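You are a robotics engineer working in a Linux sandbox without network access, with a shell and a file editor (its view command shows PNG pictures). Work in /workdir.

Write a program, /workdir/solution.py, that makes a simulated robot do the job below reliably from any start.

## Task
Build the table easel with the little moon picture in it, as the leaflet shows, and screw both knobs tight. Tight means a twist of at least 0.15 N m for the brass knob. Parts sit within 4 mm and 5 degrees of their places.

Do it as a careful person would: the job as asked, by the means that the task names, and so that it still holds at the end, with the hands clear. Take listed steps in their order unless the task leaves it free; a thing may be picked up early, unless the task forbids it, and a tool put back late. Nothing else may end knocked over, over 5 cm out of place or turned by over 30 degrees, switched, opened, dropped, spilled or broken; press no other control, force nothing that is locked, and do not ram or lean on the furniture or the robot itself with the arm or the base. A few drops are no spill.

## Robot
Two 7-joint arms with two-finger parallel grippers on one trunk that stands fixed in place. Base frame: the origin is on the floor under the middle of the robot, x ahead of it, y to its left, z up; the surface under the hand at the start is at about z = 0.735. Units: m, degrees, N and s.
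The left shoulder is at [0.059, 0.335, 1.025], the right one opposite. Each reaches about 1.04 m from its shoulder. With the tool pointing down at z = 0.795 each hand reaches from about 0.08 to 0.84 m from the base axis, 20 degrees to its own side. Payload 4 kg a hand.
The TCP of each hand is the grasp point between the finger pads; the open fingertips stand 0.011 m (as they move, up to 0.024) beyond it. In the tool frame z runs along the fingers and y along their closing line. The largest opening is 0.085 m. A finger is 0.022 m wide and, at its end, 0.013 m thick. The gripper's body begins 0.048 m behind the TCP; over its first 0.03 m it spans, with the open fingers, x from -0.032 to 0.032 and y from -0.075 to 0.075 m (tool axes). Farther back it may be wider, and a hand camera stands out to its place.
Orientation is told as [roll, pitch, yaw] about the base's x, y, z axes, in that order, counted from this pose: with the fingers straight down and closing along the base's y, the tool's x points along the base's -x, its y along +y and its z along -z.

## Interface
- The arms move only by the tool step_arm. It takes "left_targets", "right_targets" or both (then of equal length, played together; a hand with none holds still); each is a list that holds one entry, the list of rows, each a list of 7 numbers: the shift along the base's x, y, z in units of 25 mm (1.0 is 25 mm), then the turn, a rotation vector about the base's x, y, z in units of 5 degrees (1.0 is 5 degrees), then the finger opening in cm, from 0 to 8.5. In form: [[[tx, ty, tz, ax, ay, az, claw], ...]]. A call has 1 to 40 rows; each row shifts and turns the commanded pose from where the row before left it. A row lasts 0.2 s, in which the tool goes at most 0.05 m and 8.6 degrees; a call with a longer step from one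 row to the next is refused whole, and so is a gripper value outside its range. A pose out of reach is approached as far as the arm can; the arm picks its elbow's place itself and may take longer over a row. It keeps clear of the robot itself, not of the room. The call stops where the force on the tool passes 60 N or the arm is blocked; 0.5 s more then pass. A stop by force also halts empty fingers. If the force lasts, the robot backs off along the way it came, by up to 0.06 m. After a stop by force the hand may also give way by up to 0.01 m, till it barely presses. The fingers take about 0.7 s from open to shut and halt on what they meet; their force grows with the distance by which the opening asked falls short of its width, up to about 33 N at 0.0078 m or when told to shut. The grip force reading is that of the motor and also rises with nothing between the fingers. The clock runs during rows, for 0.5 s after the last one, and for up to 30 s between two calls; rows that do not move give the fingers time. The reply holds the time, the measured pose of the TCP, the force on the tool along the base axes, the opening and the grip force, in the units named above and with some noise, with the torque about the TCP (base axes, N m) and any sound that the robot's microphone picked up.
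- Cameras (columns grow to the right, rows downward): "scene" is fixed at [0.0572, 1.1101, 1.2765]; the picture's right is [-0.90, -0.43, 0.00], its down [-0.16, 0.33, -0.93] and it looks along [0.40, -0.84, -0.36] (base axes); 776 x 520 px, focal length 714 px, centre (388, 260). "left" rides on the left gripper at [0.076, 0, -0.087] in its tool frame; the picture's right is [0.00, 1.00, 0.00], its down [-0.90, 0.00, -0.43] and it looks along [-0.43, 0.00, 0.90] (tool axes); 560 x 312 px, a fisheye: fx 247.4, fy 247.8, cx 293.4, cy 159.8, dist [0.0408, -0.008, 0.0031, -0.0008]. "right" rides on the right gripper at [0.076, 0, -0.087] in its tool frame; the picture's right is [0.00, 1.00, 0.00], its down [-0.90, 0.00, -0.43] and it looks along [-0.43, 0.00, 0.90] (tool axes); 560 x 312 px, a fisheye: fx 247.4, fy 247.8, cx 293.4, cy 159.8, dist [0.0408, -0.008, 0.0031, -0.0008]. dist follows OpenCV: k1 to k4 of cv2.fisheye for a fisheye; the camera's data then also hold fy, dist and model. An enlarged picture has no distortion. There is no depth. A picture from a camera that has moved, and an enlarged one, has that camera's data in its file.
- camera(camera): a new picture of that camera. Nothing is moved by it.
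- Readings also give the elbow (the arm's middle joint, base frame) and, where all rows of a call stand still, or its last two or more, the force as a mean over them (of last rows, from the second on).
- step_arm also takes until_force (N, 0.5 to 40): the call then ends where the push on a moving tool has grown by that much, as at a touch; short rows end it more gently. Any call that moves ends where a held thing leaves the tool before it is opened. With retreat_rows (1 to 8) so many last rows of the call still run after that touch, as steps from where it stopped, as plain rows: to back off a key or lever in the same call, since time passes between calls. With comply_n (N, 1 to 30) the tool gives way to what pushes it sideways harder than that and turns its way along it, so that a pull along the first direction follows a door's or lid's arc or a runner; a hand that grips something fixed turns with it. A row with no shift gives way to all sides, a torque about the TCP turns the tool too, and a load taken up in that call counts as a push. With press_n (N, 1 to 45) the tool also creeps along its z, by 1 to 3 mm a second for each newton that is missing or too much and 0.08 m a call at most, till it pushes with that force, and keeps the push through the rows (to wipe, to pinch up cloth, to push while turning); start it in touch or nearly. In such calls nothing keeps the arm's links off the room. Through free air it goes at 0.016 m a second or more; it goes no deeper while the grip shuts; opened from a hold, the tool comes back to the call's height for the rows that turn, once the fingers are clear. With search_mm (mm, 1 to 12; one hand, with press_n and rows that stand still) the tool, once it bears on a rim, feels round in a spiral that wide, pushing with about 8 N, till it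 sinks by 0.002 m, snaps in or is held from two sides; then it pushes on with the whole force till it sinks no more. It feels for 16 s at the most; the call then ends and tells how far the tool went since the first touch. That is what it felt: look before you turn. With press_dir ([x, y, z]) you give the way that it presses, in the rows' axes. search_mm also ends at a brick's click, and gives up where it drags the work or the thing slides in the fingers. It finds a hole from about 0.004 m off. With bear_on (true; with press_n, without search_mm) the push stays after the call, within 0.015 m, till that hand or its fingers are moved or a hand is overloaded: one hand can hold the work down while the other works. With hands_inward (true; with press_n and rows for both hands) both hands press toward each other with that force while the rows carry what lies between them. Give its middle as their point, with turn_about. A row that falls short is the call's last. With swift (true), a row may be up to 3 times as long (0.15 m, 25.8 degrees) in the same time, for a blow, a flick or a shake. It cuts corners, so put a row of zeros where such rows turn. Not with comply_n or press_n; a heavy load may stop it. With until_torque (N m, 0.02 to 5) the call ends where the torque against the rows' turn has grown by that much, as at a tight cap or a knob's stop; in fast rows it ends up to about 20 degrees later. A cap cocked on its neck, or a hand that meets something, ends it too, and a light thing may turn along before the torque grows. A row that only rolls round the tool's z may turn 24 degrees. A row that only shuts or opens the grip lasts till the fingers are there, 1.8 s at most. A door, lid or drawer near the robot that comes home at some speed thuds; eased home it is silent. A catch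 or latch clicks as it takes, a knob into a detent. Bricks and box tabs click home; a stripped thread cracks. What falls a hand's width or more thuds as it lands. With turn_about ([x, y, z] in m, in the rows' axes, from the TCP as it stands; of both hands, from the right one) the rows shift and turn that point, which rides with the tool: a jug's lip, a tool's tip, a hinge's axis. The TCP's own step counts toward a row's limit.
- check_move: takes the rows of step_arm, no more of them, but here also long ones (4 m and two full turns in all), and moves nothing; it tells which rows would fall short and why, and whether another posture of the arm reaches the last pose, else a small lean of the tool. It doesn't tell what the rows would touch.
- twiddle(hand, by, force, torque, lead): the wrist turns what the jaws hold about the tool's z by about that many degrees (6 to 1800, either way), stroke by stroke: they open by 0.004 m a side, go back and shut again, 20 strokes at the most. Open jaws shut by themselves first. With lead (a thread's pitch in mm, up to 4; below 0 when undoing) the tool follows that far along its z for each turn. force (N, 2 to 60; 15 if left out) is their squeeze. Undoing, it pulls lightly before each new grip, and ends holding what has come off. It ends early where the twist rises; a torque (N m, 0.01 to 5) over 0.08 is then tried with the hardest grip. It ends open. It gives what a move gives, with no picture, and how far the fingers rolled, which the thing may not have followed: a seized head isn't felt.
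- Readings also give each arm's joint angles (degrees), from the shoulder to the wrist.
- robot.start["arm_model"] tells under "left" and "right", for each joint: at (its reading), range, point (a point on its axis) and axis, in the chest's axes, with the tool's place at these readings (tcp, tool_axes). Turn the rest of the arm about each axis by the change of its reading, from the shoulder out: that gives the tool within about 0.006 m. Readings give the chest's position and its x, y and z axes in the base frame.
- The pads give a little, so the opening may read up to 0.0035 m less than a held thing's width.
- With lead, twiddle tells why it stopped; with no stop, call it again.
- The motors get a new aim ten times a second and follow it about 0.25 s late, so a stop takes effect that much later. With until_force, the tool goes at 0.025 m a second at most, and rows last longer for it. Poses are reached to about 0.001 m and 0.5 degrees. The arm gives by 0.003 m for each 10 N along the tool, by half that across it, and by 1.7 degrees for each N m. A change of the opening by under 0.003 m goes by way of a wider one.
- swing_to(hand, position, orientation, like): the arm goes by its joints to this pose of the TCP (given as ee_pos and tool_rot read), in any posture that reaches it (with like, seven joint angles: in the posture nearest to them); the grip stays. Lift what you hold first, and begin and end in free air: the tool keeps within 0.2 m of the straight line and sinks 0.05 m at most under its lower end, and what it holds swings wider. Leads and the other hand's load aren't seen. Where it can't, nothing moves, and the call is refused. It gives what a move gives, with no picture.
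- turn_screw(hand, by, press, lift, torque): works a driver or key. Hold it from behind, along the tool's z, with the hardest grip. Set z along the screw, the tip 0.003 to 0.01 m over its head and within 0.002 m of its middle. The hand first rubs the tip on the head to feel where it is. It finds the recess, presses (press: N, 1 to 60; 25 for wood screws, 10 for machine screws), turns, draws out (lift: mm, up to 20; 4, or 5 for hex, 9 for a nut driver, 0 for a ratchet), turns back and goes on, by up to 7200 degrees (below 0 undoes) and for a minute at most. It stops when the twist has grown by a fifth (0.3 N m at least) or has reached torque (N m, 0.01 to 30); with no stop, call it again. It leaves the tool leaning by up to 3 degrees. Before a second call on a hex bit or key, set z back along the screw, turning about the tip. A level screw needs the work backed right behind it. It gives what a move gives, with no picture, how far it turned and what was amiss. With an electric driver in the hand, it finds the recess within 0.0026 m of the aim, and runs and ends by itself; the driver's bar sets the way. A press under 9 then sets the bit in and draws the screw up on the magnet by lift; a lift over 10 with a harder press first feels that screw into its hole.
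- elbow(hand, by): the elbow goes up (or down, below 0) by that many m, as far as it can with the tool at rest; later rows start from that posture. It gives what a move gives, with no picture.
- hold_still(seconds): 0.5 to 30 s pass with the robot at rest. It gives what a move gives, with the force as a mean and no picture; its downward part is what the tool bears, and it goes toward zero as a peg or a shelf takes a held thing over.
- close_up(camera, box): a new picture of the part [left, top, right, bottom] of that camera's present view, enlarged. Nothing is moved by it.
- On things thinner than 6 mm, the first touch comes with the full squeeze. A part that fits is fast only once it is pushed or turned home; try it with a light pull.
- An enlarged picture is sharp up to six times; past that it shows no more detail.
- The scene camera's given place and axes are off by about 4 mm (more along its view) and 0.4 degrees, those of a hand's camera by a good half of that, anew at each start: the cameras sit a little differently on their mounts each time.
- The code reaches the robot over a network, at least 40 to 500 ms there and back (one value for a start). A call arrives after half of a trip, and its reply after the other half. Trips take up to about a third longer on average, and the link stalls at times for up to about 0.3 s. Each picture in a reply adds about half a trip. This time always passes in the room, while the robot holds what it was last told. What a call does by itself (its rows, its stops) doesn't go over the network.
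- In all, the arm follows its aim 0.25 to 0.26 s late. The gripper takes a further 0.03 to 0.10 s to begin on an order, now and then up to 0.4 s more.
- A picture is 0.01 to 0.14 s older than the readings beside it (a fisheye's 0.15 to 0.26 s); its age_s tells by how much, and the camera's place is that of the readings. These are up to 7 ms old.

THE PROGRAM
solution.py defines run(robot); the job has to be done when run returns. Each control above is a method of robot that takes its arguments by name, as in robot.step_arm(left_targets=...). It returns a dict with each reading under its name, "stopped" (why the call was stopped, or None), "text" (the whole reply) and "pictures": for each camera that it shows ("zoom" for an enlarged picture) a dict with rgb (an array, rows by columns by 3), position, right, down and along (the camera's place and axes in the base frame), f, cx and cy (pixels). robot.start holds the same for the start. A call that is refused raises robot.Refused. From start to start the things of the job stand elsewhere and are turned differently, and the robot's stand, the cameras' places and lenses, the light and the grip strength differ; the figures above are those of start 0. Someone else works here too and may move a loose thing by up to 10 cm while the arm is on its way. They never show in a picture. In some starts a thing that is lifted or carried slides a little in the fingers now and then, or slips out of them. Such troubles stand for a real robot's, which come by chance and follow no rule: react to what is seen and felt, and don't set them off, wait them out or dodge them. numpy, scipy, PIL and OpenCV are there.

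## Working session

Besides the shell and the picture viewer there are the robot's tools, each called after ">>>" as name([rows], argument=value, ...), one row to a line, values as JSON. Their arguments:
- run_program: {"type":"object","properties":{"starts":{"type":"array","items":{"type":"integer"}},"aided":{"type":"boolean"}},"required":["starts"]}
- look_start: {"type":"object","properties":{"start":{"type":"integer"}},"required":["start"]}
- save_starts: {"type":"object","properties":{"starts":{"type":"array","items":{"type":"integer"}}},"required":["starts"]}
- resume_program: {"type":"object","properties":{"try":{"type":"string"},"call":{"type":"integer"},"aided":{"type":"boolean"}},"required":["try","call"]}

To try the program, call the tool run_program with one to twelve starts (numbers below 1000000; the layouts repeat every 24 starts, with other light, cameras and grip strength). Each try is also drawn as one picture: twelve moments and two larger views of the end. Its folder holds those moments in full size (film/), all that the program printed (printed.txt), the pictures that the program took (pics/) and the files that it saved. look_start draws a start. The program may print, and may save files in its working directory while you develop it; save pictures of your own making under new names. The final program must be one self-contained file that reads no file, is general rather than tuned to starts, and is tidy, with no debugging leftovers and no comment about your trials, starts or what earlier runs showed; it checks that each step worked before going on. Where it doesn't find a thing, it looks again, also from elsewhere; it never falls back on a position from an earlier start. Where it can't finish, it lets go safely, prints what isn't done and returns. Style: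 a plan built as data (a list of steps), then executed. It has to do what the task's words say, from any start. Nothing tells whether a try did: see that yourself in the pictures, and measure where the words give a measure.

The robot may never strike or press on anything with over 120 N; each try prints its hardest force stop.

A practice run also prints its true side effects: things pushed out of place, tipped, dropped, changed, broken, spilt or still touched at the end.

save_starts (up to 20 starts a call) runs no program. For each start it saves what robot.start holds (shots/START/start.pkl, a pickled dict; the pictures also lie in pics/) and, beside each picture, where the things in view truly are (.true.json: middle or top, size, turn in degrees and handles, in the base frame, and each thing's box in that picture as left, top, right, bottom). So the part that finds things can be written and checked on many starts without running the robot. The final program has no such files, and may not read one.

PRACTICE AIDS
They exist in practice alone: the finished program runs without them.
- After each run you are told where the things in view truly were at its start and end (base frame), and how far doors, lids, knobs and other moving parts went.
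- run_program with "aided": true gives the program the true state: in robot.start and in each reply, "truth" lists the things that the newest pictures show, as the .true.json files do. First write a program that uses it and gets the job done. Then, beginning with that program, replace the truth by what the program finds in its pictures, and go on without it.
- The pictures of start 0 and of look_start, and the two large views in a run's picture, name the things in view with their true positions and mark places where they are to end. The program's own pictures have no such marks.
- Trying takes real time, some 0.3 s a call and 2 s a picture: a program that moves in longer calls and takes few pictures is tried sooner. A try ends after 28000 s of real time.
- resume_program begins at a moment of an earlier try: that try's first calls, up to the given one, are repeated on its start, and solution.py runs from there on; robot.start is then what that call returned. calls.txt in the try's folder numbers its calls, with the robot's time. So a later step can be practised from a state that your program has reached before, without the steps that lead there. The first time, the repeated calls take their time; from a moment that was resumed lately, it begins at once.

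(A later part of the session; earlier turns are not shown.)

View /tmp/m.png

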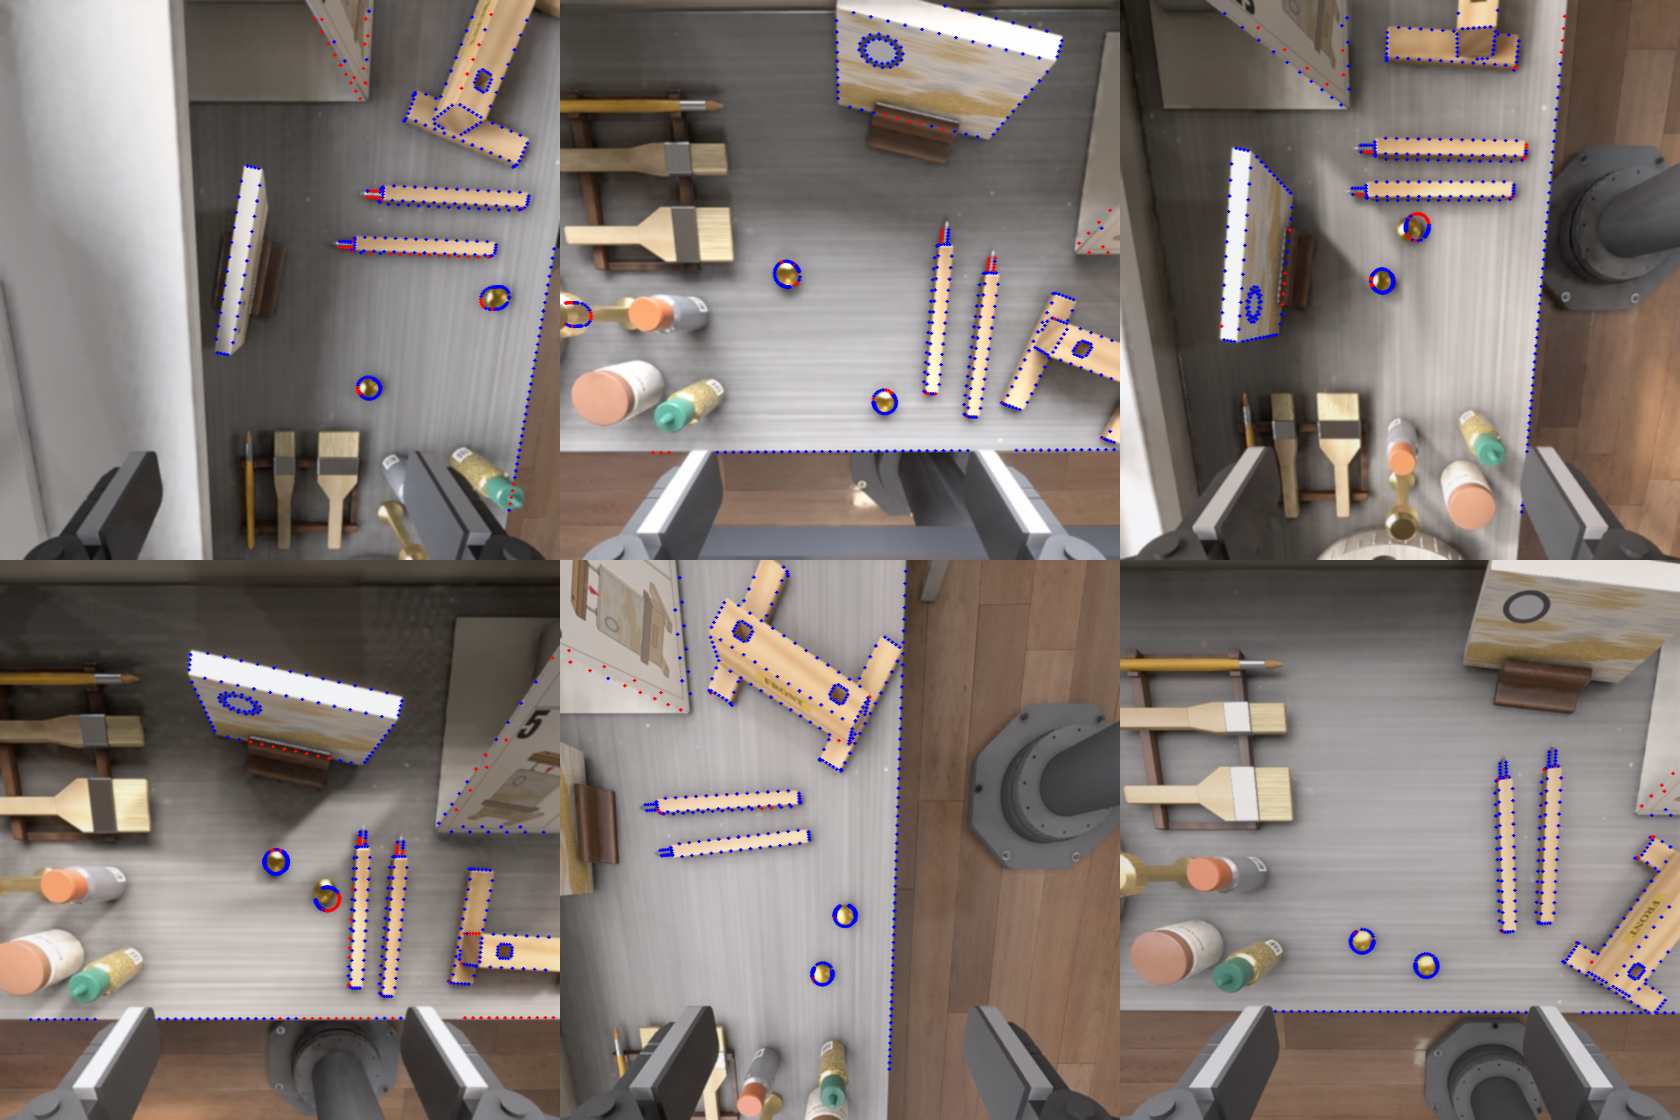

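```bash
cd /workdir/dev; sed -i 's/\.01,\.5))\[0,3\]/.01,.5))[0][0,3]/' v1b.py; rm /tmp/m.png; python3 v1b.py 1 5 7 12 15 19
```

```text
1 80 0.6069490909576416
5 0 0.5325438976287842
7 39 0.492354154586792
12 58 0.569054365158081
15 25 0.4850480556488037
19 80 0.5257101058959961
```

View /tmp/m.png

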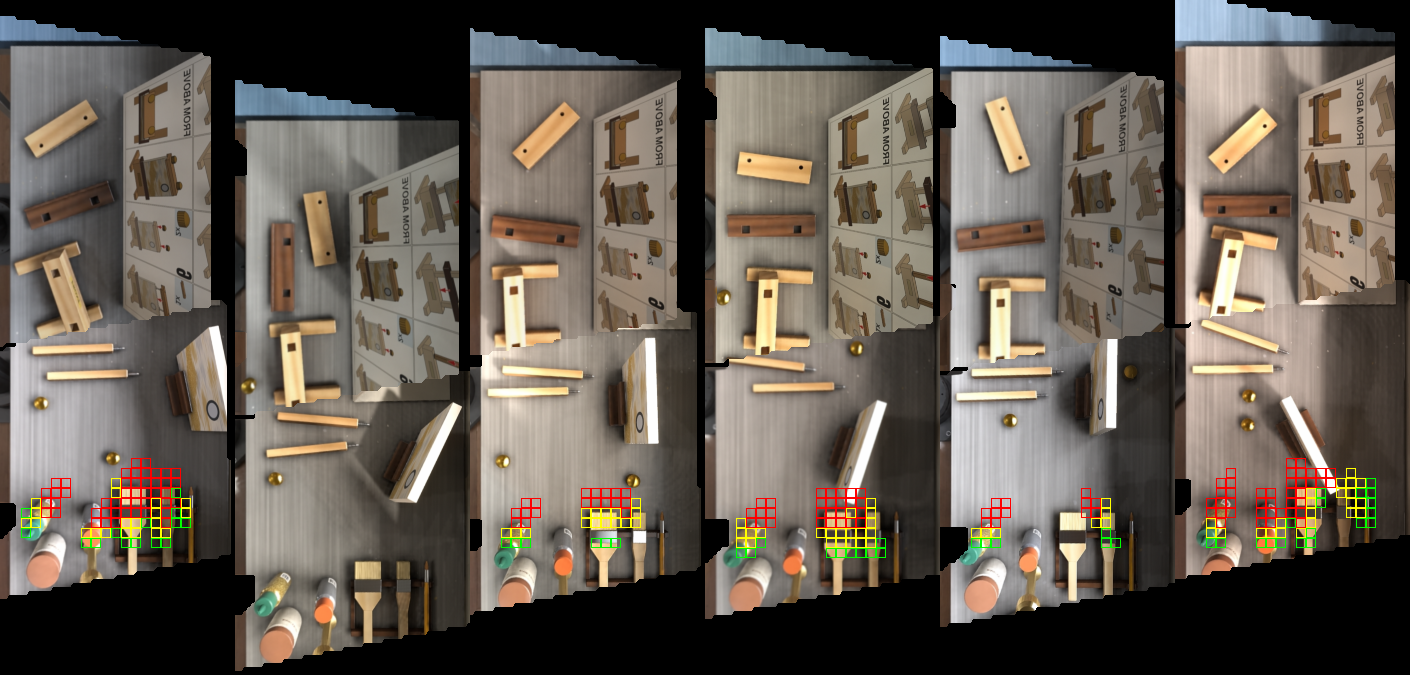

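```bash
cd /workdir; python3 - <<'E'
s=open('src/30_arms.py').read()
s=s.replace("        self.claw = OPEN\n","        self.claw, self.mount, self.park, self.posture = OPEN, np.zeros(6), None, None\n")
s=s.replace('''def hand_boxes(width):
    return HAND_BODY + CAMERA_BODY + finger_boxes(width)
''','''def hand_boxes(width):
    return (HAND_BODY + CAMERA_BODY).grown(3 * MM) + finger_boxes(width)


def viewpoint(target, away, azimuth, lean, yaw):
    """The tool's pose at which its camera looks at a point, leaning from straight down toward an azimuth."""
    sight = spin(Z, azimuth) @ spin(Y, -lean) @ spin(Z, yaw - azimuth)
    axes = (sight @ spin(Y, SIGHT_LINE) @ DOWN)[:3, :3]
    return frame(target + away * sight[:3, 2] - axes @ HAND_CAMERA[:3, 3], axes)
''')
s=s.replace("OPEN = 0.085\n","SIGHT_LINE = 11.5\nOPEN = 0.085\n")
s=s.replace('''    def link_boxes(self, joints):''','''    def within_reach(self, pose):
        """The pose, drawn toward the shoulder if it is out of reach."""
        inward = unit((self.shoulder - pose[:3, 3] + WRIST_BACK * pose[:3, 2]) * (1, 1, 0))
        return shift(*inward * 1.5 * max(0.0, 0.01 - self.slack(pose))) @ pose

    def link_boxes(self, joints):''')
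open('src/30_arms.py','w').write(s)
E
cat > src/40_workplace.py <<'E'
# ---------------------------------------------------------------- the workplace

TRUNK = Boxes.spans((-150, 130, -200, 200, 0, 1120))
WIDE = [143, 0, 443, 200]
MARGIN = 0.012


class Part:
    """A part of the job. Its pose is kept relative to what carries it: a hand, a part, or nothing."""

    def __init__(self, shape, pose, carrier=None):
        self.shape, self.place, self.lost = shape, None, False
        self.put(pose, carrier)

    def put(self, pose, carrier):
        self.carrier, self.local = carrier, inverse(carrier.pose) @ pose if carrier else pose

    @property
    def pose(self):
        return self.carrier.pose @ self.local if self.carrier else self.local

    @pose.setter
    def pose(self, pose):
        self.put(pose, self.carrier)

    @property
    def middle(self):
        return apply(self.pose, self.shape.middle)

    def boxes(self):
        return self.shape.boxes.at(self.pose)

    def rides(self, thing):
        return thing in (self, self.carrier) or (isinstance(self.carrier, Part) and self.carrier.rides(thing))


class Workplace:
    """The robot, and what it knows of the table and the parts."""

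    def __init__(self, robot):
        self.robot = robot
        self.arms = [Arm(name, robot.start) for name in ('left', 'right')]
        self.parts, self.gripped = [], {}
        self.edge, self.leaflet, self.room = None, Boxes(), Boxes.spans((130, 1000, -900, 900, 0, 900))

    # What is where.

    def all(self, shape):
        return [part for part in self.parts if part.shape is shape]

    def one(self, shape):
        return self.all(shape)[0]

    def held(self, arm):
        return next((part for part in self.parts if part.carrier is arm), None)

    def other(self, arm):
        return self.arms[arm is self.arms[0]]

    def solids(self, *without):
        """The boxes of the parts, but for the given things and all that they carry."""
        return Boxes.join(part.boxes() for part in self.parts if not any(map(part.rides, without)))

    def load(self, thing):
        """The boxes of all the parts that move with a hand or a part, in its own frame."""
        return Boxes.join(part.boxes() for part in self.parts if part.rides(thing)).at(inverse(thing.pose))

    def obstacles(self, arm, *without):
        return self.room + TRUNK + self.other(arm).boxes() + self.solids(arm, *without)

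    def screens(self, part):
        """What may hide a part from a camera."""
        return Boxes.join(other.shape.inner.at(other.pose) for other in self.parts
                          if other is not part and not other.lost) + self.leaflet

    @property
    def area(self):
        return (self.edge - 0.01, self.edge + 0.44), (-0.66, 0.66)

    # Moving.

    def order(self, control, **arguments):
        """Call a control that moves, take in its readings and notice what has left the fingers."""
        reply = getattr(self.robot, control)(**arguments)
        for arm in self.arms:
            arm.read(reply)
        for arm, width in list(self.gripped.items()):
            if arm.width < width - 4 * MM:
                part = self.let_go(arm)
                part.lost = True
                raise Trouble(f'the {part.shape.name} slipped out of the fingers')
        return reply

    def let_go(self, arm, carrier=None):
        part = self.held(arm)
        part.put(part.pose, carrier)
        self.gripped.pop(arm, None)
        return part

    def drive(self, arm, path, rest=1, **options):
        """Follow a path; returns why the arm was stopped, if it was."""
        rows = arm.rows(path + path[-1:] * rest)
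        for first in range(0, len(rows), 40):
            reply = self.order('step_arm', **{f'{arm.name}_targets': [rows[first:first + 40]]}, **options)
            if reply['stopped']:
                return reply['stopped']
        return None

    def set_claw(self, arm, opening):
        if abs(opening - arm.claw) > 3 * MM:
            arm.claw = opening
            self.drive(arm, [arm.pose], rest=0)

    def settle(self, arm, goal, pace=0.015):
        """Go straight to a pose nearby, and take out what is left of the error."""
        for _ in range(5):
            if distance(arm.pose, goal) < 0.3 * MM and angle_between(arm.pose, goal) < 0.2:
                break
            if self.drive(arm, glide(arm.pose, goal, step=pace, angle=4)):
                raise Trouble(f'the {arm.name} arm was stopped')

    def feel(self, arm, goal, force, pace=0.005, **options):
        """Go straight toward a pose till the push grows by `force`; returns what is left of the way."""
        way = unit(goal[:3, 3] - arm.pose[:3, 3])
        self.drive(arm, glide(arm.pose, goal, step=pace), rest=0, until_force=force, **options)
        return (goal[:3, 3] - arm.pose[:3, 3]) @ way

    def go(self, arm, goal):
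        """Go to a pose by a clear way."""
        moving = hand_boxes(arm.width) + self.load(arm)
        found = route(arm, arm.pose, arm.joints, goal, moving, self.obstacles(arm))
        if found is None:
            raise Trouble(f'the {arm.name} arm has no clear way')
        self.travel(arm, found[0])

    def travel(self, arm, path):
        if self.drive(arm, path) or distance(arm.pose, path[-1]) > 0.012:
            raise Trouble(f'the {arm.name} arm did not get through')

    def park(self, arm):
        """Bring an empty hand to its place over the table, in the arm's usual posture."""
        if distance(arm.pose, arm.park) > 0.01 or angle_between(arm.pose, arm.park) > 3:
            try:
                self.go(arm, arm.park)
            except Trouble:
                self.go(arm, arm.within_reach(shift(z=max(0.0, 1.1 - arm.pose[2, 3])) @ arm.pose))
            self.set_claw(arm, OPEN)
        if arm.posture is None:
            arm.posture = arm.joints
        if np.abs(wrap(arm.joints - arm.posture)).max() > 25 or distance(arm.pose, arm.park) > 0.01:
            turn = Rotation.from_matrix((arm.park @ DOWN)[:3, :3]).as_euler('xyz', degrees=True)
            self.order('swing_to', hand=arm.name, position=arm.park[:3, 3].tolist(), orientation=turn.tolist(),
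                       like=arm.posture.tolist())

    # Seeing.

    def picture(self, arm, subjects=()):
        """An enlarged picture of these parts, or a wide one."""
        box = WIDE
        if subjects:
            lens = self.robot.start['pictures'][arm.name]
            corners = Boxes.join(part.boxes() for part in subjects).grown(0.012).corners().reshape(-1, 3)
            rays = unit(apply(inverse(arm.pose @ HAND_CAMERA), corners))
            pixels = lens['f'] * unit(rays[:, :2]) * np.arccos(rays[:, 2:]) + (lens['cx'], lens['cy'])
            middle = ((pixels.max(0) + pixels.min(0)) / 2).clip((190, 45), (400, 265))
            half = (np.ptp(pixels, axis=0) / 2).clip(45, 150)
            box = np.r_[middle - half, middle + half].clip(0, (560, 312, 560, 312)).astype(int).tolist()
        own, other = (HAND_BODY + finger_boxes(arm.width)).at(arm.pose), self.other(arm)
        blockers = own + (HAND_BODY + CAMERA_BODY + finger_boxes(other.width)).at(other.pose)
        zoom = self.robot.close_up(camera=arm.name, box=box)['pictures']['zoom']
        return View(zoom, arm.mount, blockers + other.link_boxes(other.joints))

    def aim(self, arm, subjects, away, leans, merit=lambda sight: 0.0, like=None, keep_off=Boxes()):
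        """Bring a camera to where it sees the parts well; `merit` rates a line of sight."""
        corners = Boxes.join(part.boxes() for part in subjects).corners().reshape(-1, 3)
        target, like = (corners.max(0) + corners.min(0)) / 2, arm.pose if like is None else like
        screens = [self.screens(part) + self.other(arm).boxes() for part in subjects]
        obstacles, options = self.obstacles(arm) + keep_off, []
        for lean, azimuth in itertools.product(leans, range(0, 360, 20)):
            eye = (viewpoint(target, away, azimuth, lean, 0) @ HAND_CAMERA)[:3, 3]
            seen = [1 - screen.hide(apply(part.pose, part.shape.outline(apply(inverse(part.pose), eye))[0]), eye).mean()
                    for part, screen in zip(subjects, screens)]
            worth = seen[0] + np.mean(seen) + merit(unit(target - eye))
            for yaw in range(0, 360, 30):
                pose = viewpoint(target, away, azimuth, lean, yaw)
                if arm.slack(pose) > 0.01:
                    options.append((angle_between(pose, like) / 400 + awkwardness(arm, pose) - worth, pose))
        hand = hand_boxes(OPEN)
        clear = (pose for _, pose in sorted(options, key=lambda option: option[0])
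                 if hand.at(pose).gap(obstacles) > 0.025)
        for pose in itertools.islice(clear, 30):
            found = route(arm, arm.pose, arm.joints, pose, hand, obstacles)
            if found:
                self.set_claw(arm, OPEN)
                return self.travel(arm, found[0])
        raise Trouble(f'the {arm.name} camera has no clear view of the {subjects[0].shape.name}')

    def refit(self, part, views, spread=ON_TABLE, pivot=None, nudges=(np.eye(4),), windows=COARSE):
        """Correct a part's pose from the views; False if it is not about where it was thought to be."""
        pivot = frame(part.middle) if pivot is None else pivot
        guesses = [pivot @ nudge @ inverse(pivot) @ part.pose for nudge in nudges]
        pose = best_fit(part.shape, guesses, views, self.screens(part), spread=spread, pivot=pivot, windows=windows)
        if pose is not None:
            part.pose = pose
        return pose is not None


# ---------------------------------------------------------------- planning

def awkwardness(arm, pose):
    """A cost for poses near the end of the arm's reach, or with the tool leaning far."""
    return 0.004 / (arm.slack(pose) + 0.01) + 0.15 * (1 + pose[2, 2])


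def rehearse(arm, joints, path, moving, obstacles, margin):
    """The joint angles at the end of a path, or None if the arm would not get through it clear."""
    if any(moving.at(pose).gap(obstacles, 0.02) < margin for pose in path):
        return None
    track = arm.follow(joints, path)
    if track is None or any(arm.link_boxes(step).gap(obstacles, 0.02) < 0.005 for step in track[::-2]):
        return None
    return track[-1]


def route(arm, start, joints, goal, moving, obstacles):
    """A clear path from one pose to another, with the joint angles at its end, or None."""
    def raised(pose, height):
        return arm.within_reach(shift(z=max(0.0, height - pose[2, 3])) @ pose)

    at_goal = moving.at(goal).gap(obstacles)
    if at_goal < 0 or arm.slack(goal) < 0:
        return None
    margin = min(MARGIN, at_goal - MM, moving.at(start).gap(obstacles) - MM)
    top, aside = max(start[2, 3], goal[2, 3]), (0.4, 0.3 * arm.side, 1.05)
    ways = [[goal]] + [[raised(start, top + more), raised(goal, top + more), goal] for more in (0, 0.05, 0.11, 0.2)]
    ways.append([raised(start, 1.0), frame(aside, start[:3, :3]), frame(aside, goal[:3, :3]), raised(goal, 1.0), goal])
    for long_way, way in itertools.product((False, True), ways):
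        path = []
        for a, b in zip([start, *way], way):
            if distance(a, b) > MM or angle_between(a, b) > 0.5 or b is goal:
                path += path[-1:] + glide(a, b, long_way and angle_between(a, b) > 30)
        end = rehearse(arm, joints, path, moving, obstacles, margin)
        if end is not None:
            return path, end
    return None


E
cat > src/50_handling.py <<'E'
# ---------------------------------------------------------------- grips and carrying

Grip = namedtuple('Grip', 'pose width opening cost')
Move = namedtuple('Move', 'arm grip target way')
STAND_OFF = shift(z=-0.06)


def pinches(floor, width, spots, turns, leans, low=0.002):
    """Grips in a part's frame. The fingertips end `low` over a floor frame, around a spot (x, y, cost) of it.

    At turn 0 they close along the floor's y, with the camera toward -x; a lean above 0 raises the camera.
    """
    grips = []
    for (x, y, cost), turn, (rank, lean), play in itertools.product(spots, turns, enumerate(leans), (0.009, 0.004)):
        tip = shift(-np.clip(lean * 0.0003, -0.007, 0.007), 0, low + 0.011 * abs(np.sin(np.radians(lean))))
        pose = floor @ shift(x, y) @ spin(Z, turn) @ tip @ spin(Y, lean) @ DOWN @ shift(z=-fingertip(width))
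        grips.append(Grip(pose, width, min(OPEN, width + 2 * play), cost + 0.1 * rank + 0.002 / play))
    return grips


def ledge_end_grips():
    ends = [(x, -0.0075, cost) for x, cost in ((0.068, 0), (0.074, 0.1))]
    one_end = pinches(np.eye(4), 0.043, ends, [180], (-32, -40)) + pinches(np.eye(4), 0.043, ends, [0], (48,))
    other_end = shift(y=-0.015) @ spin(Z, 180)
    return one_end + [grip._replace(pose=other_end @ grip.pose) for grip in one_end]


BOTH_WAYS, ALL_ROUND = (0, 180), range(0, 360, 30)
MIDDLE = [(0, -0.0075, 0), (0.02, -0.0075, 0.2), (-0.02, -0.0075, 0.2)]
ALONG_MAST = [(0.1, 0, 0), (0.085, 0, 0.15), (0.12, 0, 0.15), (0.14, 0, 0.4), (0.07, 0, 0.5)]
MOUNTING_GRIPS = {
    MAST: pinches(inverse(MAST.rest), 0.014, ALONG_MAST, [180], (-25, -12, 0, 10)),
    LEDGE: ledge_end_grips(),
    PICTURE: pinches(shift(z=0.086), 0.015, [(0, 0, 0), (0.02, 0, 0.2), (-0.02, 0, 0.2)], BOTH_WAYS, (0, 15, -15)),
    BAR: pinches(np.eye(4), 0.043, MIDDLE, BOTH_WAYS, (0, 15, -15, 30, -30)),
    KNOB: pinches(np.eye(4), 0.0255, [(0, 0, 0)], ALL_ROUND, (0,)),
}
SHIFTING_GRIPS = {
    BASE: pinches(SEAT @ shift(z=-0.027), 0.034, [(0, 0, 0)], BOTH_WAYS, (0, 20, -20)),
    MAST: pinches(inverse(MAST.rest), 0.014, [(0.085, 0, 0), (0.05, 0, 0.3), (0.12, 0, 0.3), (0.02, 0, 0.6)],
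                  BOTH_WAYS, (0, 25, -25)),
    LEDGE: pinches(np.eye(4), 0.043, MIDDLE, BOTH_WAYS, (0, 25, -25)) + MOUNTING_GRIPS[LEDGE],
    HOLDER: (pinches(np.eye(4), 0.08, [(0, -0.029, 0)], [-90], (50, 60))
             + pinches(np.eye(4), 0.08, [(0, -0.029, 0.1)], [90], (-30, -22, -38))),
    BAR: MOUNTING_GRIPS[BAR],
    KNOB: pinches(np.eye(4), 0.0255, [(0, 0, 0)], ALL_ROUND, (0, 20, -20, 35, -35, 50)),
}


def stations(part_pose, move, rise):
    """The tool's poses for a move: around the pick, and around the place."""
    pick, put = part_pose @ move.grip.pose, move.target @ move.grip.pose
    return ([pick @ STAND_OFF, pick, shift(z=rise) @ pick],
            [move.target @ shift(*offset) @ move.grip.pose for offset in move.way] + [put, put @ STAND_OFF])


def has_room(arm, grip, poses, obstacles):
    """Whether the arm reaches these poses, with room for the hand as it opens and shuts."""
    if any(arm.slack(pose) < 0.004 for pose in poses):
        return False
    hand = hand_boxes(grip.opening) + finger_boxes(grip.width)
    return all(hand.at(pose).gap(obstacles, 0.01) > 1.2 * MM for pose in poses)


def choose_move(work, part, grips, targets, way, rise, arms=None):
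    """The easiest way to carry a part to one of the targets, rehearsed from end to end, or None."""
    load, options = work.load(part), []
    for arm in arms or work.arms:
        obstacles = work.obstacles(arm, part)
        for grip in grips:
            moves = [Move(arm, grip, target, way) for target in targets]
            picks = stations(part.pose, moves[0], rise)[0]
            if has_room(arm, grip, picks, obstacles) and hand_boxes(grip.opening).at(grip.pose).gap(load) > MM:
                for rank, move in enumerate(moves):
                    puts = stations(part.pose, move, rise)[1]
                    if min(map(arm.slack, puts)) > 0.004:
                        effort = angle_between(arm.pose, picks[1]) / 900 + angle_between(picks[1], puts[0]) / 400
                        effort += distance(arm.pose, picks[1]) + max(awkwardness(arm, pose) for pose in picks + puts)
                        options.append((grip.cost + effort + 0.01 * rank, move, picks, puts, obstacles))
    roomy = (option[1:] for option in sorted(options, key=lambda option: option[0])
             if has_room(option[1].arm, option[1].grip, option[3], option[4]))
    for move, picks, puts, obstacles in itertools.islice(roomy, 25):
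        if rehearse_move(move, picks, puts, load.at(inverse(move.grip.pose)), load.at(part.pose), obstacles):
            return move
    return None


def rehearse_move(move, picks, puts, load, standing, obstacles):
    arm, hand = move.arm, hand_boxes(move.grip.width)

    def straight(joints, poses):
        path = [pose for a, b in zip(poses, poses[1:]) for pose in glide(a, b)]
        return rehearse(arm, joints, path, hand, obstacles, MM)

    found = route(arm, arm.pose, arm.joints, picks[0], hand_boxes(OPEN), obstacles + standing)
    joints = found and straight(found[1], picks)
    found = joints is not None and route(arm, picks[-1], joints, puts[0], hand + load, obstacles)
    return bool(found) and straight(found[1], puts) is not None


def look_closely(work, arm, part, like):
    """Fit a loose part from near by, just before it is gripped."""
    riders = [other for other in work.parts if other.rides(part)]
    work.aim(arm, riders, 0.26, (10, 25, 40), like=like)
    check_loose(work, part, [work.picture(arm, riders)])


def check_loose(work, part, views, spread=(6, 6, 0.05, 0.02, 0.02, 4)):
    before = part.pose
    upright = frame(before[:3, 3], before[:3, :3])
    if part.shape is PICTURE:
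        seen = work.refit(part, views, (6, 6, 0.3, 3, 0.1, 4), upright, windows=COARSE[1:])
    else:
        seen = work.refit(part, views, spread, windows=COARSE[2:])
    if not seen:
        part.lost = True
        raise Trouble(f'the {part.shape.name} is no longer where it was')


def pick_up(work, part, move, rise):
    arm, grip = move.arm, move.grip
    look_closely(work, arm, part, part.pose @ grip.pose)
    work.go(arm, part.pose @ grip.pose @ STAND_OFF)
    check_loose(work, part, [work.picture(arm, [part])], (1.5, 1.5, 0.05, 0.02, 0.02, 0.7))
    pick = part.pose @ grip.pose
    if not has_room(arm, grip, [pick], work.obstacles(arm, part)):
        raise Trouble(f'there is no room to grip the {part.shape.name}')
    work.set_claw(arm, grip.opening)
    work.settle(arm, pick @ shift(z=-0.035))
    blocked = work.feel(arm, pick, 6) > 3 * MM
    if not blocked:
        work.settle(arm, pick)
        work.set_claw(arm, 0.0)
    if blocked or not -4.5 * MM < arm.width - grip.width < 2 * MM:
        work.set_claw(arm, grip.opening)
        work.settle(arm, arm.pose @ STAND_OFF)
        part.lost = True
        raise Trouble(f'the fingers did not close on the {part.shape.name}')
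    part.put(arm.pose @ inverse(grip.pose), arm)
    work.gripped[arm] = arm.width
    work.drive(arm, glide(arm.pose, shift(z=rise) @ arm.pose, step=0.012), rest=0)


def release(work, move, carrier=None):
    """Open the fingers and draw the hand back."""
    part = work.let_go(move.arm, carrier)
    work.set_claw(move.arm, move.grip.opening)
    work.drive(move.arm, glide(move.arm.pose, move.arm.pose @ STAND_OFF, step=0.015))
    return part


def set_down(work, move):
    """Stand the held part on the table at the move's target."""
    arm, part = move.arm, work.held(move.arm)
    put = move.target @ inverse(part.local)
    work.go(arm, move.target @ shift(*move.way[0]) @ inverse(part.local))
    work.feel(arm, shift(z=0.004) @ put, 3)
    work.feel(arm, shift(z=-0.002) @ put, 2, pace=0.001)
    release(work, move)


def free_sites(work, part, turns):
    """Poses on the table where a part would stand clear of everything, the nearest first."""
    load, others = work.load(part), work.solids(part) + work.room.at(shift(z=-0.02))
    spots = table_grid(((work.edge + 0.03, work.edge + 0.32), (-0.4, 0.45)), 0.02, 0).reshape(-1, 3)
    here = part.middle * (1, 1, 0) + TABLE_Z * Z
    options = sorted(itertools.product(range(len(spots)), turns),
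                     key=lambda option: np.linalg.norm(spots[option[0]] - here) + abs(option[1]) / 1500)
    for k, turn in options:
        pose = frame(spots[k]) @ spin(Z, turn) @ frame(-here) @ part.pose
        there = load.at(pose)
        if there.corners()[..., 0].min() > work.edge + 0.01 and there.gap(others) > 0.014:
            yield pose


def shift_part(work, part, sites):
    """Carry a loose part to the first of these sites that an arm can bring it to."""
    for site in itertools.islice(sites, 12):
        up = site[2, :3]
        move = choose_move(work, part, SHIFTING_GRIPS[part.shape], [site], [0.035 * up], 0.035)
        if move:
            pick_up(work, part, move, 0.035)
            return set_down(work, move)
    raise Trouble(f'there is no way to move the {part.shape.name}')


E
cat > src/60_steps.py <<'E'
# ---------------------------------------------------------------- finding the parts

KIT = (BASE, PICTURE, LEDGE, BAR, MAST, MAST, KNOB, KNOB)
MORE_SPOTS = ((0.25, 0.1), (0.25, 0.35), (0.05, 0.15), (0.1, -0.15), (0.1, -0.42), (0.3, 0.22), (0.12, 0.5))


def look_down(work, x, y, lean=0):
    """A wide picture of the table around a point, which is given from the table's front edge."""
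    arm = work.arms[y < 0]
    work.go(arm, arm.within_reach(viewpoint(np.array([work.edge + x, y, TABLE_Z]), 0.43, 0, lean, 180)))
    return work.picture(arm)


def find_table(work):
    """Find the table's front edge and the leaflet that stands on it."""
    for arm in work.arms:
        work.go(arm, viewpoint(np.array([0.55, 0.22 * arm.side, TABLE_Z]), 0.45, 0, 0, 90 * arm.side))
    views = [work.picture(arm) for arm in work.arms]
    for arm in work.arms:
        work.go(arm, viewpoint(np.array([0.5, 0.25 * arm.side, TABLE_Z]), 0.45, 0, 0, 180))
    views += [work.picture(arm) for arm in work.arms]
    table = best_fit(TABLE, [on_table(x, 0, 0) for x in np.arange(0.2, 0.7, 0.015)], views, Boxes(), 3.5,
                     spread=(20, 0.01, 0.01, 0.01, 0.01, 0.3))
    if table is None:
        raise Trouble('the edge of the table is not in sight')
    work.edge = table[0, 3]
    for arm in work.arms:
        arm.park = viewpoint(np.array([work.edge + 0.15, 0.28 * arm.side, TABLE_Z]), 0.45, -45 * arm.side, 12, 180)
        work.park(arm)
    work.views = views + [work.picture(arm) for arm in work.arms]
    guesses = [on_table(work.edge + x, y, -90) for x in (0.21, 0.235) for y in np.arange(-0.45, 0.15, 0.02)]
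    leaflet = best_fit(LEAFLET, guesses, work.views, Boxes(), 3.5, spread=(20, 20, 0.05, 0.02, 0.02, 3))
    if leaflet is None:
        raise Trouble('the leaflet is not in sight')
    work.leaflet = LEAFLET.boxes.at(leaflet)
    work.room = TABLE.boxes.at(on_table(work.edge, 0, 0)) + work.leaflet.grown(0.004)


def search_table(work, shape, views, part=None, tolerance=0.6):
    """Find a thing in the views; if it is not there, look from other places too."""
    for spot in (None, *MORE_SPOTS):
        if spot:
            views.append(look_down(work, *spot, lean=10))
        pose = search(shape, views, work.screens(part), work.area, tolerance)
        if pose is not None:
            return pose
    raise Trouble(f'the {shape.name} is not in sight')


def calibrate(work, base, views):
    """Find how each camera sits on its hand, from near views of the base."""
    for arm in work.arms:
        for yaw, lean, azimuth in ((180, 15, 0), (90, 25, -90), (250, 10, -45)):
            work.go(arm, viewpoint(base.middle, 0.24, azimuth * arm.side, lean, yaw * arm.side))
            views = views + [work.picture(arm, [base])]
        work.park(arm)
    base.pose = fit(BASE, base.pose, views, work.leaflet, windows=(8, 6, 4, 3, 2, 1, 1), calibrate=True)
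    if min(support(BASE, base.pose, [view], work.leaflet)[1] for view in views[-6:]) < ENOUGH_EDGES:
        work.views = []
        raise Trouble('the base did not stay in its place')


def find_parts(work):
    work.parts = []
    views = work.views + [look_down(work, 0.16, y) for y in (0.62, 0.42, 0.08)]
    work.park(work.arms[0])
    views += [look_down(work, 0.12, y) for y in (-0.08, -0.42)]
    work.park(work.arms[1])
    for shape in KIT:
        work.parts.append(Part(shape, search_table(work, shape, views, tolerance=3.5 if shape is BASE else 0.6)))
        if shape is BASE:
            calibrate(work, work.parts[0], views)
        if shape is PICTURE:
            find_holder(work, views)
    work.room += clutter(views, work.solids() + work.leaflet, ((work.edge + 0.005, work.edge + 0.435), (-0.8, 0.9)))


def find_holder(work, views):
    picture = work.one(PICTURE)
    work.parts = [part for part in work.parts if part.shape is not HOLDER]
    holder = Part(HOLDER, picture.pose @ inverse(PICTURE.rest))
    work.parts.append(holder)
    work.refit(holder, views, (3, 3, 0.05, 0.02, 0.02, 1), windows=FINE)
    picture.put(picture.pose, holder)


def review(work):
    """Park the empty hands and see that the loose parts are where they were; find those that are not."""
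    arms = [arm for arm in work.arms if not work.held(arm)]
    for arm in arms:
        work.park(arm)
    views = [work.picture(arm) for arm in arms]
    loose = [part for part in work.parts if part.carrier is None and part.shape is not HOLDER
             or part.shape is PICTURE and part.carrier.shape is HOLDER]
    for part in loose:
        core = apply(part.pose, part.shape.core)
        in_sight = max(view.shows(core, work.screens(part)).mean() for view in views) > 0.7
        if in_sight and support(part.shape, part.pose, views, work.screens(part), 2.0)[1] < ENOUGH_EDGES:
            part.lost = True
    for part in work.parts:
        if part.lost:
            part.pose = search_table(work, part.shape, views, part)
            part.lost = False
            if part.shape is PICTURE:
                find_holder(work, views)
    for arm in arms:
        work.park(arm)


# ---------------------------------------------------------------- mounting

Fitting = namedtuple('Fitting', 'shape places turns way entry rise fasten')
SHOULDER = MAST_LENGTH - SOCKET_DEPTH
IN_HAND = (3, 0.4, 3, 0.6, 4, 0.6)
SLIPS = [shift(x * MM, 0, z * MM) @ spin(Y, turn) for x, z, turn in (
    (0, 0, 0), (8, 0, 0), (-8, 0, 0), (0, 7, 0), (0, 0, 8), (0, 0, -8))]


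def open_places(work, fitting):
    taken = [part.place for part in work.all(fitting.shape) if part.place is not None]
    return [place for place in fitting.places if not any(place is other for other in taken)]


def targets(fitting, base_pose, place):
    return [base_pose @ SEAT @ place @ spin(Z, turn) for turn in fitting.turns]


def workable(work, base_pose):
    """Whether, with the base at this pose, every part can be brought to its place by the arm on its side."""
    built = BASE.boxes.at(base_pose)
    for fitting in FITTINGS:
        arm = work.arms[work.one(fitting.shape).middle[1] < 0]
        standing = work.room + (work.one(PICTURE).boxes() if fitting.shape in (MAST, LEDGE) else Boxes())
        for place in sorted(fitting.places, key=lambda place: -distance(base_pose @ place, frame(arm.shoulder))):
            moves = (Move(arm, grip, target, fitting.way) for grip in MOUNTING_GRIPS[fitting.shape]
                     for target in targets(fitting, base_pose, place))
            puts = ((move.grip, stations(base_pose, move, 0)[1]) for move in moves)
            if not any(min(map(arm.slack, poses)) > 0.015 and has_room(arm, grip, poses, standing + built)
                       for grip, poses in puts):
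                return False
            built += fitting.shape.boxes.at(base_pose @ SEAT @ place)
    return True


def place_base(work):
    """Leave the base where it is if the easel can be built there; else turn and shift it."""
    base = work.one(BASE)
    if not workable(work, base.pose):
        review(work)
        turns = [0] + [wrap(yaw - heading(base.pose[:3, 0])) for yaw in (90, -90)]
        shift_part(work, base, (site for site in free_sites(work, base, turns) if workable(work, site)))
        review(work)


def choose_mounting(work, fitting, part):
    base = work.one(BASE)
    shoulder = frame(work.arms[part.middle[1] < 0].shoulder)
    for place in sorted(open_places(work, fitting), key=lambda place: -distance(base.pose @ place, shoulder)):
        move = choose_move(work, part, MOUNTING_GRIPS[part.shape], targets(fitting, base.pose, place),
                           fitting.way, fitting.rise)
        if move:
            return move, place
    return None


def bring_nearer(work, fitting, part):
    """Move a part that cannot be mounted from where it lies to where it can."""
    mover = part.carrier or part
    origin = mover.pose

    def suits(site):
        mover.pose = site
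        pose = part.pose
        easy = min(arm.slack(frame(part.middle + 0.08 * Z) @ DOWN) for arm in work.arms[pose[1, 3] < 0:][:1]) > 0.02
        found = easy and choose_mounting(work, fitting, part)
        mover.pose = origin
        return bool(found)

    turns = [0] if part.shape in (KNOB, PICTURE) else [0, 45, -45, 90, -90, 180]
    sites = (site for site in free_sites(work, mover, turns) if distance(site, origin) > 0.025 or
             angle_between(site, origin) > 10)
    shift_part(work, mover, filter(suits, sites))


def measure(work, part, views):
    """Fit the easel, and the held part as it sits in the fingers."""
    base, arm = work.one(BASE), part.carrier
    if not work.refit(base, views, (2, 2, 0.05, 0.02, 0.02, 1.5), windows=COARSE[2:]):
        base.lost = True
        raise Trouble('the base is no longer where it was')
    for mast in work.all(MAST):
        if mast.place is not None:
            work.refit(mast, views, (0.2, 0.2, 0.5, 0.7, 0.7, 0.7), mast.pose @ shift(z=SOCKET_DEPTH / 2), windows=FINE)
    if not work.refit(part, views, IN_HAND, arm.pose, SLIPS, COARSE[2:]):
        raise Trouble(f'the {part.shape.name} is not plain to see in the fingers')


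def aligned(work, fitting, place, target):
    """A target, moved onto the masts as they really stand."""
    masts = [mast for mast in work.all(MAST) if mast.place is not None]
    if fitting.shape is MAST:
        return target
    if fitting.shape is KNOB:
        masts = [mast for mast in masts if mast.place[0, 3] == place[0, 3]]
    seat = work.one(BASE).pose @ SEAT
    tops = np.array([apply(mast.pose, MAST_LENGTH * Z) for mast in masts])
    meant = np.array([apply(seat @ mast.place, MAST_LENGTH * Z) for mast in masts])
    offset = (tops - meant).mean(0)
    return shift(*(offset - seat[:3, 2] * (offset @ seat[:3, 2]))) @ target


def insert(work, fitting, part, move, place):
    """Line the held part up by sight, then slide it home by feel."""
    arm, base = move.arm, work.one(BASE)
    watcher, in_base = work.other(arm), inverse(base.pose) @ move.target
    subjects = [part, base] + [mast for mast in work.all(MAST) if mast.place is not None]

    def tool_at(*offset):
        return aligned(work, fitting, place, base.pose @ in_base) @ shift(*offset) @ inverse(part.local)

    work.go(arm, tool_at(*fitting.way[0]))
    work.settle(arm, tool_at(*fitting.way[1]))
    swept = Boxes.join(hand_boxes(OPEN).at(pose) for pose in (tool_at(0, 0, 0), tool_at(0, 0, 0) @ STAND_OFF))
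    work.aim(watcher, subjects, 0.3, (40, 55, 70), lambda sight: 0.5 * abs(sight @ arm.pose[:3, 1]), keep_off=swept)
    views = [work.picture(watcher, subjects), work.picture(arm, [part])]
    first = views[0].pose[:3, 2]
    work.aim(watcher, subjects, 0.3, (40, 55, 70), lambda sight: -1.5 * abs(sight @ first), keep_off=swept)
    views.append(work.picture(watcher, subjects))
    measure(work, part, views)
    work.settle(arm, tool_at(*fitting.way[1]))
    work.feel(arm, tool_at(0, 0, fitting.entry + 0.003), 4)
    work.settle(arm, tool_at(0, 0, fitting.entry + 0.003))
    fitting.fasten(work, move, tool_at, fitting.entry)
    part.place = place
    release(work, move, base)
    part.pose = base.pose @ in_base
    if not work.refit(part, [work.picture(watcher, subjects)], (2, 2, 3, 2, 2, 2), part.pose, windows=COARSE[2:]):
        print(f'the {part.shape.name} is not plain to see in its place')


def push_home(work, move, tool_at, entry):
    arm = move.arm
    down = tool_at(0, 0, -1)[:3, 3] - tool_at(0, 0, 0)[:3, 3]
    if work.feel(arm, tool_at(0, 0, max(entry - 0.006, 0.001)), 4, pace=0.001) > 2 * MM:
        work.settle(arm, tool_at(0, 0, entry + 0.004))
        raise Trouble('the part did not go in')
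    if entry > 0.012:
        work.feel(arm, tool_at(0, 0, 0.004), 10, pace=0.004, comply_n=4)
    work.drive(arm, [arm.pose], rest=9, press_n=12, press_dir=down.tolist())


def screw_on(work, move, tool_at, entry):
    arm = move.arm
    work.feel(arm, tool_at(0, 0, 0), 3, pace=0.0007)
    work.gripped.pop(arm)
    for _ in range(3):
        work.order('twiddle', hand=arm.name, by=1800, force=20, torque=0.2, lead=1.0)
    arm.claw = 0.0


FITTINGS = (
    Fitting(MAST, [shift(x, 0, -SOCKET_DEPTH) for x in MAST_X], (0, 90, 180, 270),
            [(0, 0, 0.075), (0, 0, 0.048)], SOCKET_DEPTH, 0.04, push_home),
    Fitting(LEDGE, [np.eye(4)], [0], [(0, 0, 0.175), (0, 0, 0.157)], SHOULDER, 0.04, push_home),
    Fitting(PICTURE, [shift(0, -0.0155, PLATE)], [0], [(0, -0.03, 0.04), (0, -0.005, 0.02)], 0.006, 0.045, push_home),
    Fitting(BAR, [shift(z=SHOULDER - 0.006)], [0], [(0, 0, 0.06), (0, 0, 0.038)], STUD_LENGTH, 0.04, push_home),
    Fitting(KNOB, [shift(x, 0, SHOULDER + PLATE) for x in MAST_X], ALL_ROUND,
            [(0, 0, 0.045), (0, 0, 0.022)], STUD_LENGTH - PLATE, 0.04, screw_on),
)


def mount(work, fitting):
    """Bring one loose part of this kind to a free place of its own, and fasten it."""
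    review(work)
    loose = sorted((part for part in work.all(fitting.shape) if part.place is None), key=lambda part: part.middle[0])
    for part in loose:
        found = choose_mounting(work, fitting, part)
        if found:
            break
    else:
        part = loose[0]
        bring_nearer(work, fitting, part)
        review(work)
        found = choose_mounting(work, fitting, part)
    if not found:
        raise Trouble(f'there is no way to mount the {part.shape.name}')
    pick_up(work, part, found[0], fitting.rise)
    insert(work, fitting, part, *found)


def clear_hands(work):
    for arm in work.arms:
        work.park(arm)


# ---------------------------------------------------------------- the plan

Step = namedtuple('Step', 'words action arguments')
MASTS, LEDGES, PICTURES, BARS, KNOBS = FITTINGS
PLAN = [
    Step('find the table', find_table, ()),
    Step('find the parts', find_parts, ()),
    Step('set the base within reach', place_base, ()),
    Step('put in the first mast', mount, (MASTS,)),
    Step('put in the second mast', mount, (MASTS,)),
    Step('slide the ledge down the masts', mount, (LEDGES,)),
    Step('stand the picture on the ledge', mount, (PICTURES,)),
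    Step('put the top bar on the studs', mount, (BARS,)),
    Step('screw the first knob tight', mount, (KNOBS,)),
    Step('screw the second knob tight', mount, (KNOBS,)),
    Step('take the hands away', clear_hands, ()),
]


def run(robot):
    work = Workplace(robot)
    for step in PLAN:
        print(step.words)
        step.action(work, *step.arguments)
E
sed -i 's/^import itertools$/import itertools\nfrom collections import namedtuple/' src/10_geometry.py; cat src/*.py | wc; python3 -c "
import sys; sys.path.insert(0,'dev')
from lib import *
print({k.name:len(v) for k,v in MOUNTING_GRIPS.items()})"
```

```text
   1436    8183   66862
{'mast': 40, 'ledge': 24, 'picture': 36, 'top bar': 60, 'knob': 24}
```

```bash
cd /workdir/dev; cat > kin.py <<'E'
import lib
from lib import *
from ds import *
import traceback
G=lib.__dict__
def layout(s):
    T={}
    for f in glob.glob(f'/workdir/shots/{s}/pics/*.true.json'):
        for t in json.load(open(f))['things']: T[(t['name'],tuple(t['centre']))]=t
    if s in STARTS:
        for t in load(s)[1]:
            if not any(k[0]==t['name'] and np.linalg.norm(np.subtract(k[1],t['centre']))<.01 for k in T): T[(t['name'],tuple(t['centre']))]=t
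    return list(T.values())
NM={'easel base':(BASE,(0,.016,0)),'little moon picture':(PICTURE,(0,0,0)),'easel ledge':(LEDGE,(0,-.0075,0)),'easel top bar':(BAR,(0,-.0075,0)),'easel mast':(MAST,(0,0,.09)),'brass knob':(KNOB,(0,0,0))}
class Fake:
    class Refused(Exception): pass
    def __init__(s,start):
        s.start=start; s.arms={n:Arm(n,start) for n in('left','right')}; s.clock=0; s.swings=0; s.want=0.014
    def reply(s):
        r={'stopped':None,'text':''}
        for n,a in s.arms.items():
            r.update({n+'_ee_pos':a.pose[:3,3],n+'_tool_rot':Rotation.from_matrix((a.pose@DOWN)[:3,:3]).as_euler('xyz',degrees=True),n+'_joint angles':a.joints,n+'_gripper_width':a.width,n+'_ft_force':np.zeros(3),n+'_wrist_torque':np.zeros(3)})
        return r
    def step_arm(s,left_targets=None,right_targets=None,**o):
        for n,t in(('left',left_targets),('right',right_targets)):
            if not t: continue
            a=s.arms[n]; assert len(t[0])<=40
            for r in t[0]:
                assert np.linalg.norm(r[:3])<=2 and np.linalg.norm(r[3:6])*5<=8.6,r
                g=frame(a.pose[:3,3]+np.array(r[:3])*.025,rodrigues(np.radians(r[3:6])*5)@a.pose[:3,:3])
                tr=a.follow(a.joints,[g])
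                if tr is None: print('   !! falls short',n,a.joints.round(),round(a.slack(g),3))
                else: a.joints=tr[0]
                a.pose=g; a.width=max(r[6]/100,s.want if r[6]==0 else 0); s.clock+=.2
        s.clock+=.8; return s.reply()
    def swing_to(s,hand,position,orientation,like):
        a=s.arms[hand]; a.joints=np.array(like); a.pose=frame(position,Rotation.from_euler('xyz',orientation,degrees=True).as_matrix())@DOWN; s.swings+=1; s.clock+=3; return s.reply()
    def twiddle(s,**k): s.clock+=10; return s.reply()
class DV:
    def __init__(s,arm): s.pose=arm.pose@HAND_CAMERA
    def shows(s,p,b): return np.ones(len(p))
def setup(work,T,jig=None):
    leaf=[t for t in T if t['name']=='leaflet'][0]; work.edge=0.3065+round((leaf['centre'][0]-.32-.3065)/.05)*.05
    work.leaflet=LEAFLET.boxes.at(on_table(leaf['centre'][0]-.095,leaf['centre'][1],leaf['yaw']))
    work.room=TABLE.boxes.at(on_table(work.edge,0,0))+work.leaflet.grown(.004)
    for t in T:
        c=t['centre']
        if t['name'] in NM:
            sh,off=NM[t['name']]; work.parts.append(Part(sh,on_table(c[0],c[1],t['yaw']+(90 if sh is MAST else 0))@sh.rest@shift(*-np.array(off))))
        elif 'foot_top_z' in t and t['name'] not in('leaflet','picture holder'):
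            work.room+=Boxes([on_table(c[0],c[1],t['yaw'])],[(t['size'][0]/2+.012,t['size'][1]/2+.012,t['foot_top_z'][1]-TABLE_Z+.02)])
    if jig: jig(work)
    find_holder(work,[])
    for arm in work.arms:
        work.go(arm,viewpoint(np.array([0.55,0.22*arm.side,TABLE_Z]),0.45,0,0,90*arm.side)); work.go(arm,viewpoint(np.array([0.5,0.25*arm.side,TABLE_Z]),0.45,0,0,180))
    for arm in work.arms:
        arm.park=G['park_pose'](work,arm) if 'park_pose' in G else viewpoint(np.array([work.edge+0.15,0.28*arm.side,TABLE_Z]),0.45,-45*arm.side,12,180); work.park(arm)
Workplace.picture=lambda self,arm,subjects=():DV(arm)
Workplace.refit=lambda self,*a,**k:True
G['support']=lambda *a,**k:(1,1)
_pick=pick_up
def pick(work,part,move,rise):
    work.robot.want=move.grip.width
    p=part.pose@move.grip.pose; q=move.target@move.grip.pose
    work.note.append('%s:%s%d/%d'%(part.shape.name.split()[-1][:3],move.arm.name[0].upper(),np.degrees(np.arccos(-p[2,2].clip(-1,1))),np.degrees(np.arccos(-q[2,2].clip(-1,1))))+('' if len(move.way)>1 else '*(%d,%d,%d)'%(*(move.target-part.pose)[:2,3]*1e3,angle_between(move.target,part.pose))))
    return _pick(work,part,move,rise)
G['pick_up']=pick
def sim(s,jig=None):
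    r=Fake(pickle.load(open(f'/workdir/shots/{s}/start.pkl','rb'))); work=Workplace(r); work.note=[]; t0=time.time(); res='ok'
    try:
        setup(work,layout(s),jig)
        for st in PLAN[2:]: st.action(work,*st.arguments)
    except Trouble as e: res='FAIL %s <%s>'%(e,'/'.join(f.name for f in traceback.extract_tb(e.__traceback__)[1:]))
    print(s,res,' '.join(work.note),'sw%d t%d cpu%d'%(r.swings,r.clock,time.time()-t0),flush=True); return work
if __name__=='__main__':
    for s in map(int,sys.argv[1:]): sim(s)
E
export OMP_NUM_THREADS=1 OPENBLAS_NUM_THREADS=1; (timeout 500 python3 kin.py 7 0 2 > /tmp/a.txt 2>&1 &  timeout 500 python3 kin.py 11 12 1 > /tmp/b.txt 2>&1; wait); cat /tmp/a.txt /tmp/b.txt
```

```text
Traceback (most recent call last):
  File "/workdir/dev/kin.py", line 76, in <module>
    for s in map(int,sys.argv[1:]): sim(s)
                                    ~~~^^^
  File "/workdir/dev/kin.py", line 72, in sim
    for st in PLAN[2:]: st.action(work,*st.arguments)
                        ~~~~~~~~~^^^^^^^^^^^^^^^^^^^^
  File "/tmp/all.py", line 1265, in place_base
    if not workable(work, base.pose):
           ~~~~~~~~^^^^^^^^^^^^^^^^^
  File "/tmp/all.py", line 1249, in workable
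    arm = work.arms[work.one(fitting.shape).middle[1] < 0]
          ~~~~~~~~~^^^^^^^^^^^^^^^^^^^^^^^^^^^^^^^^^^^^^^^
TypeError: list indices must be integers or slices, not numpy.bool
Traceback (most recent call last):
  File "/workdir/dev/kin.py", line 76, in <module>
    for s in map(int,sys.argv[1:]): sim(s)
                                    ~~~^^^
  File "/workdir/dev/kin.py", line 72, in sim
    for st in PLAN[2:]: st.action(work,*st.arguments)
                        ~~~~~~~~~^^^^^^^^^^^^^^^^^^^^
  File "/tmp/all.py", line 1265, in place_base
    if not workable(work, base.pose):
           ~~~~~~~~^^^^^^^^^^^^^^^^^
  File "/tmp/all.py", line 1249, in workable
    arm = work.arms[work.one(fitting.shape).middle[1] < 0]
          ~~~~~~~~~^^^^^^^^^^^^^^^^^^^^^^^^^^^^^^^^^^^^^^^
TypeError: list indices must be integers or slices, not numpy.bool
```

```bash
cd /workdir; python3 - <<'E'
s=open('src/40_workplace.py').read()
s=s.replace('''    def other(self, arm):''','''    def arm_at(self, y):
        return self.arms[0 if y >= 0 else 1]

    def other(self, arm):''')
open('src/40_workplace.py','w').write(s)
s=open('src/60_steps.py').read()
s=s.replace("work.arms[y < 0]","work.arm_at(y)").replace("work.arms[work.one(fitting.shape).middle[1] < 0]","work.arm_at(work.one(fitting.shape).middle[1])").replace("work.arms[part.middle[1] < 0]","work.arm_at(part.middle[1])")
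s=s.replace("""        pose = part.pose
        easy = min(arm.slack(frame(part.middle + 0.08 * Z) @ DOWN) for arm in work.arms[pose[1, 3] < 0:][:1]) > 0.02""","""        easy = work.arm_at(part.middle[1]).slack(frame(part.middle + 0.08 * Z) @ DOWN) > 0.02""")
open('src/60_steps.py','w').write(s)
E
cd dev; export OMP_NUM_THREADS=1 OPENBLAS_NUM_THREADS=1; (timeout 500 python3 kin.py 7 0 2 > /tmp/a.txt 2>&1 &  timeout 500 python3 kin.py 11 12 1 > /tmp/b.txt 2>&1; wait); cat /tmp/a.txt /tmp/b.txt
```

```text
7 FAIL there is no way to mount the ledge <mount> bas:L10/10*(31,-5,178) mas:L25/65 mas:L25/65 led:R25/25*(-24,-42,45) sw5 t179 cpu36
0 FAIL the left arm has no clear way <mount/review/park/go> mas:L11/78 sw0 t48 cpu5
2 FAIL there is no way to mount the mast <mount> bas:L10/10*(-2,2,60) mas:L25/25*(-68,26,0) sw0 t66 cpu343
11 ok mas:L25/65 mas:L25/65 led:R48/48 pic:L0/10 bar:R0/10 kno:L0/10 kno:L0/10 sw6 t444 cpu62
12 FAIL the right arm has no clear way <mount/pick/pick_up/go> bas:L10/10*(-2,-12,177) mas:L25/65 mas:L11/78 led:R32/33 sw4 t165 cpu21
1 FAIL there is no way to mount the ledge <mount> mas:L25/65 mas:L25/65 led:L0/0*(-13,331,45) sw2 t146 cpu168
```

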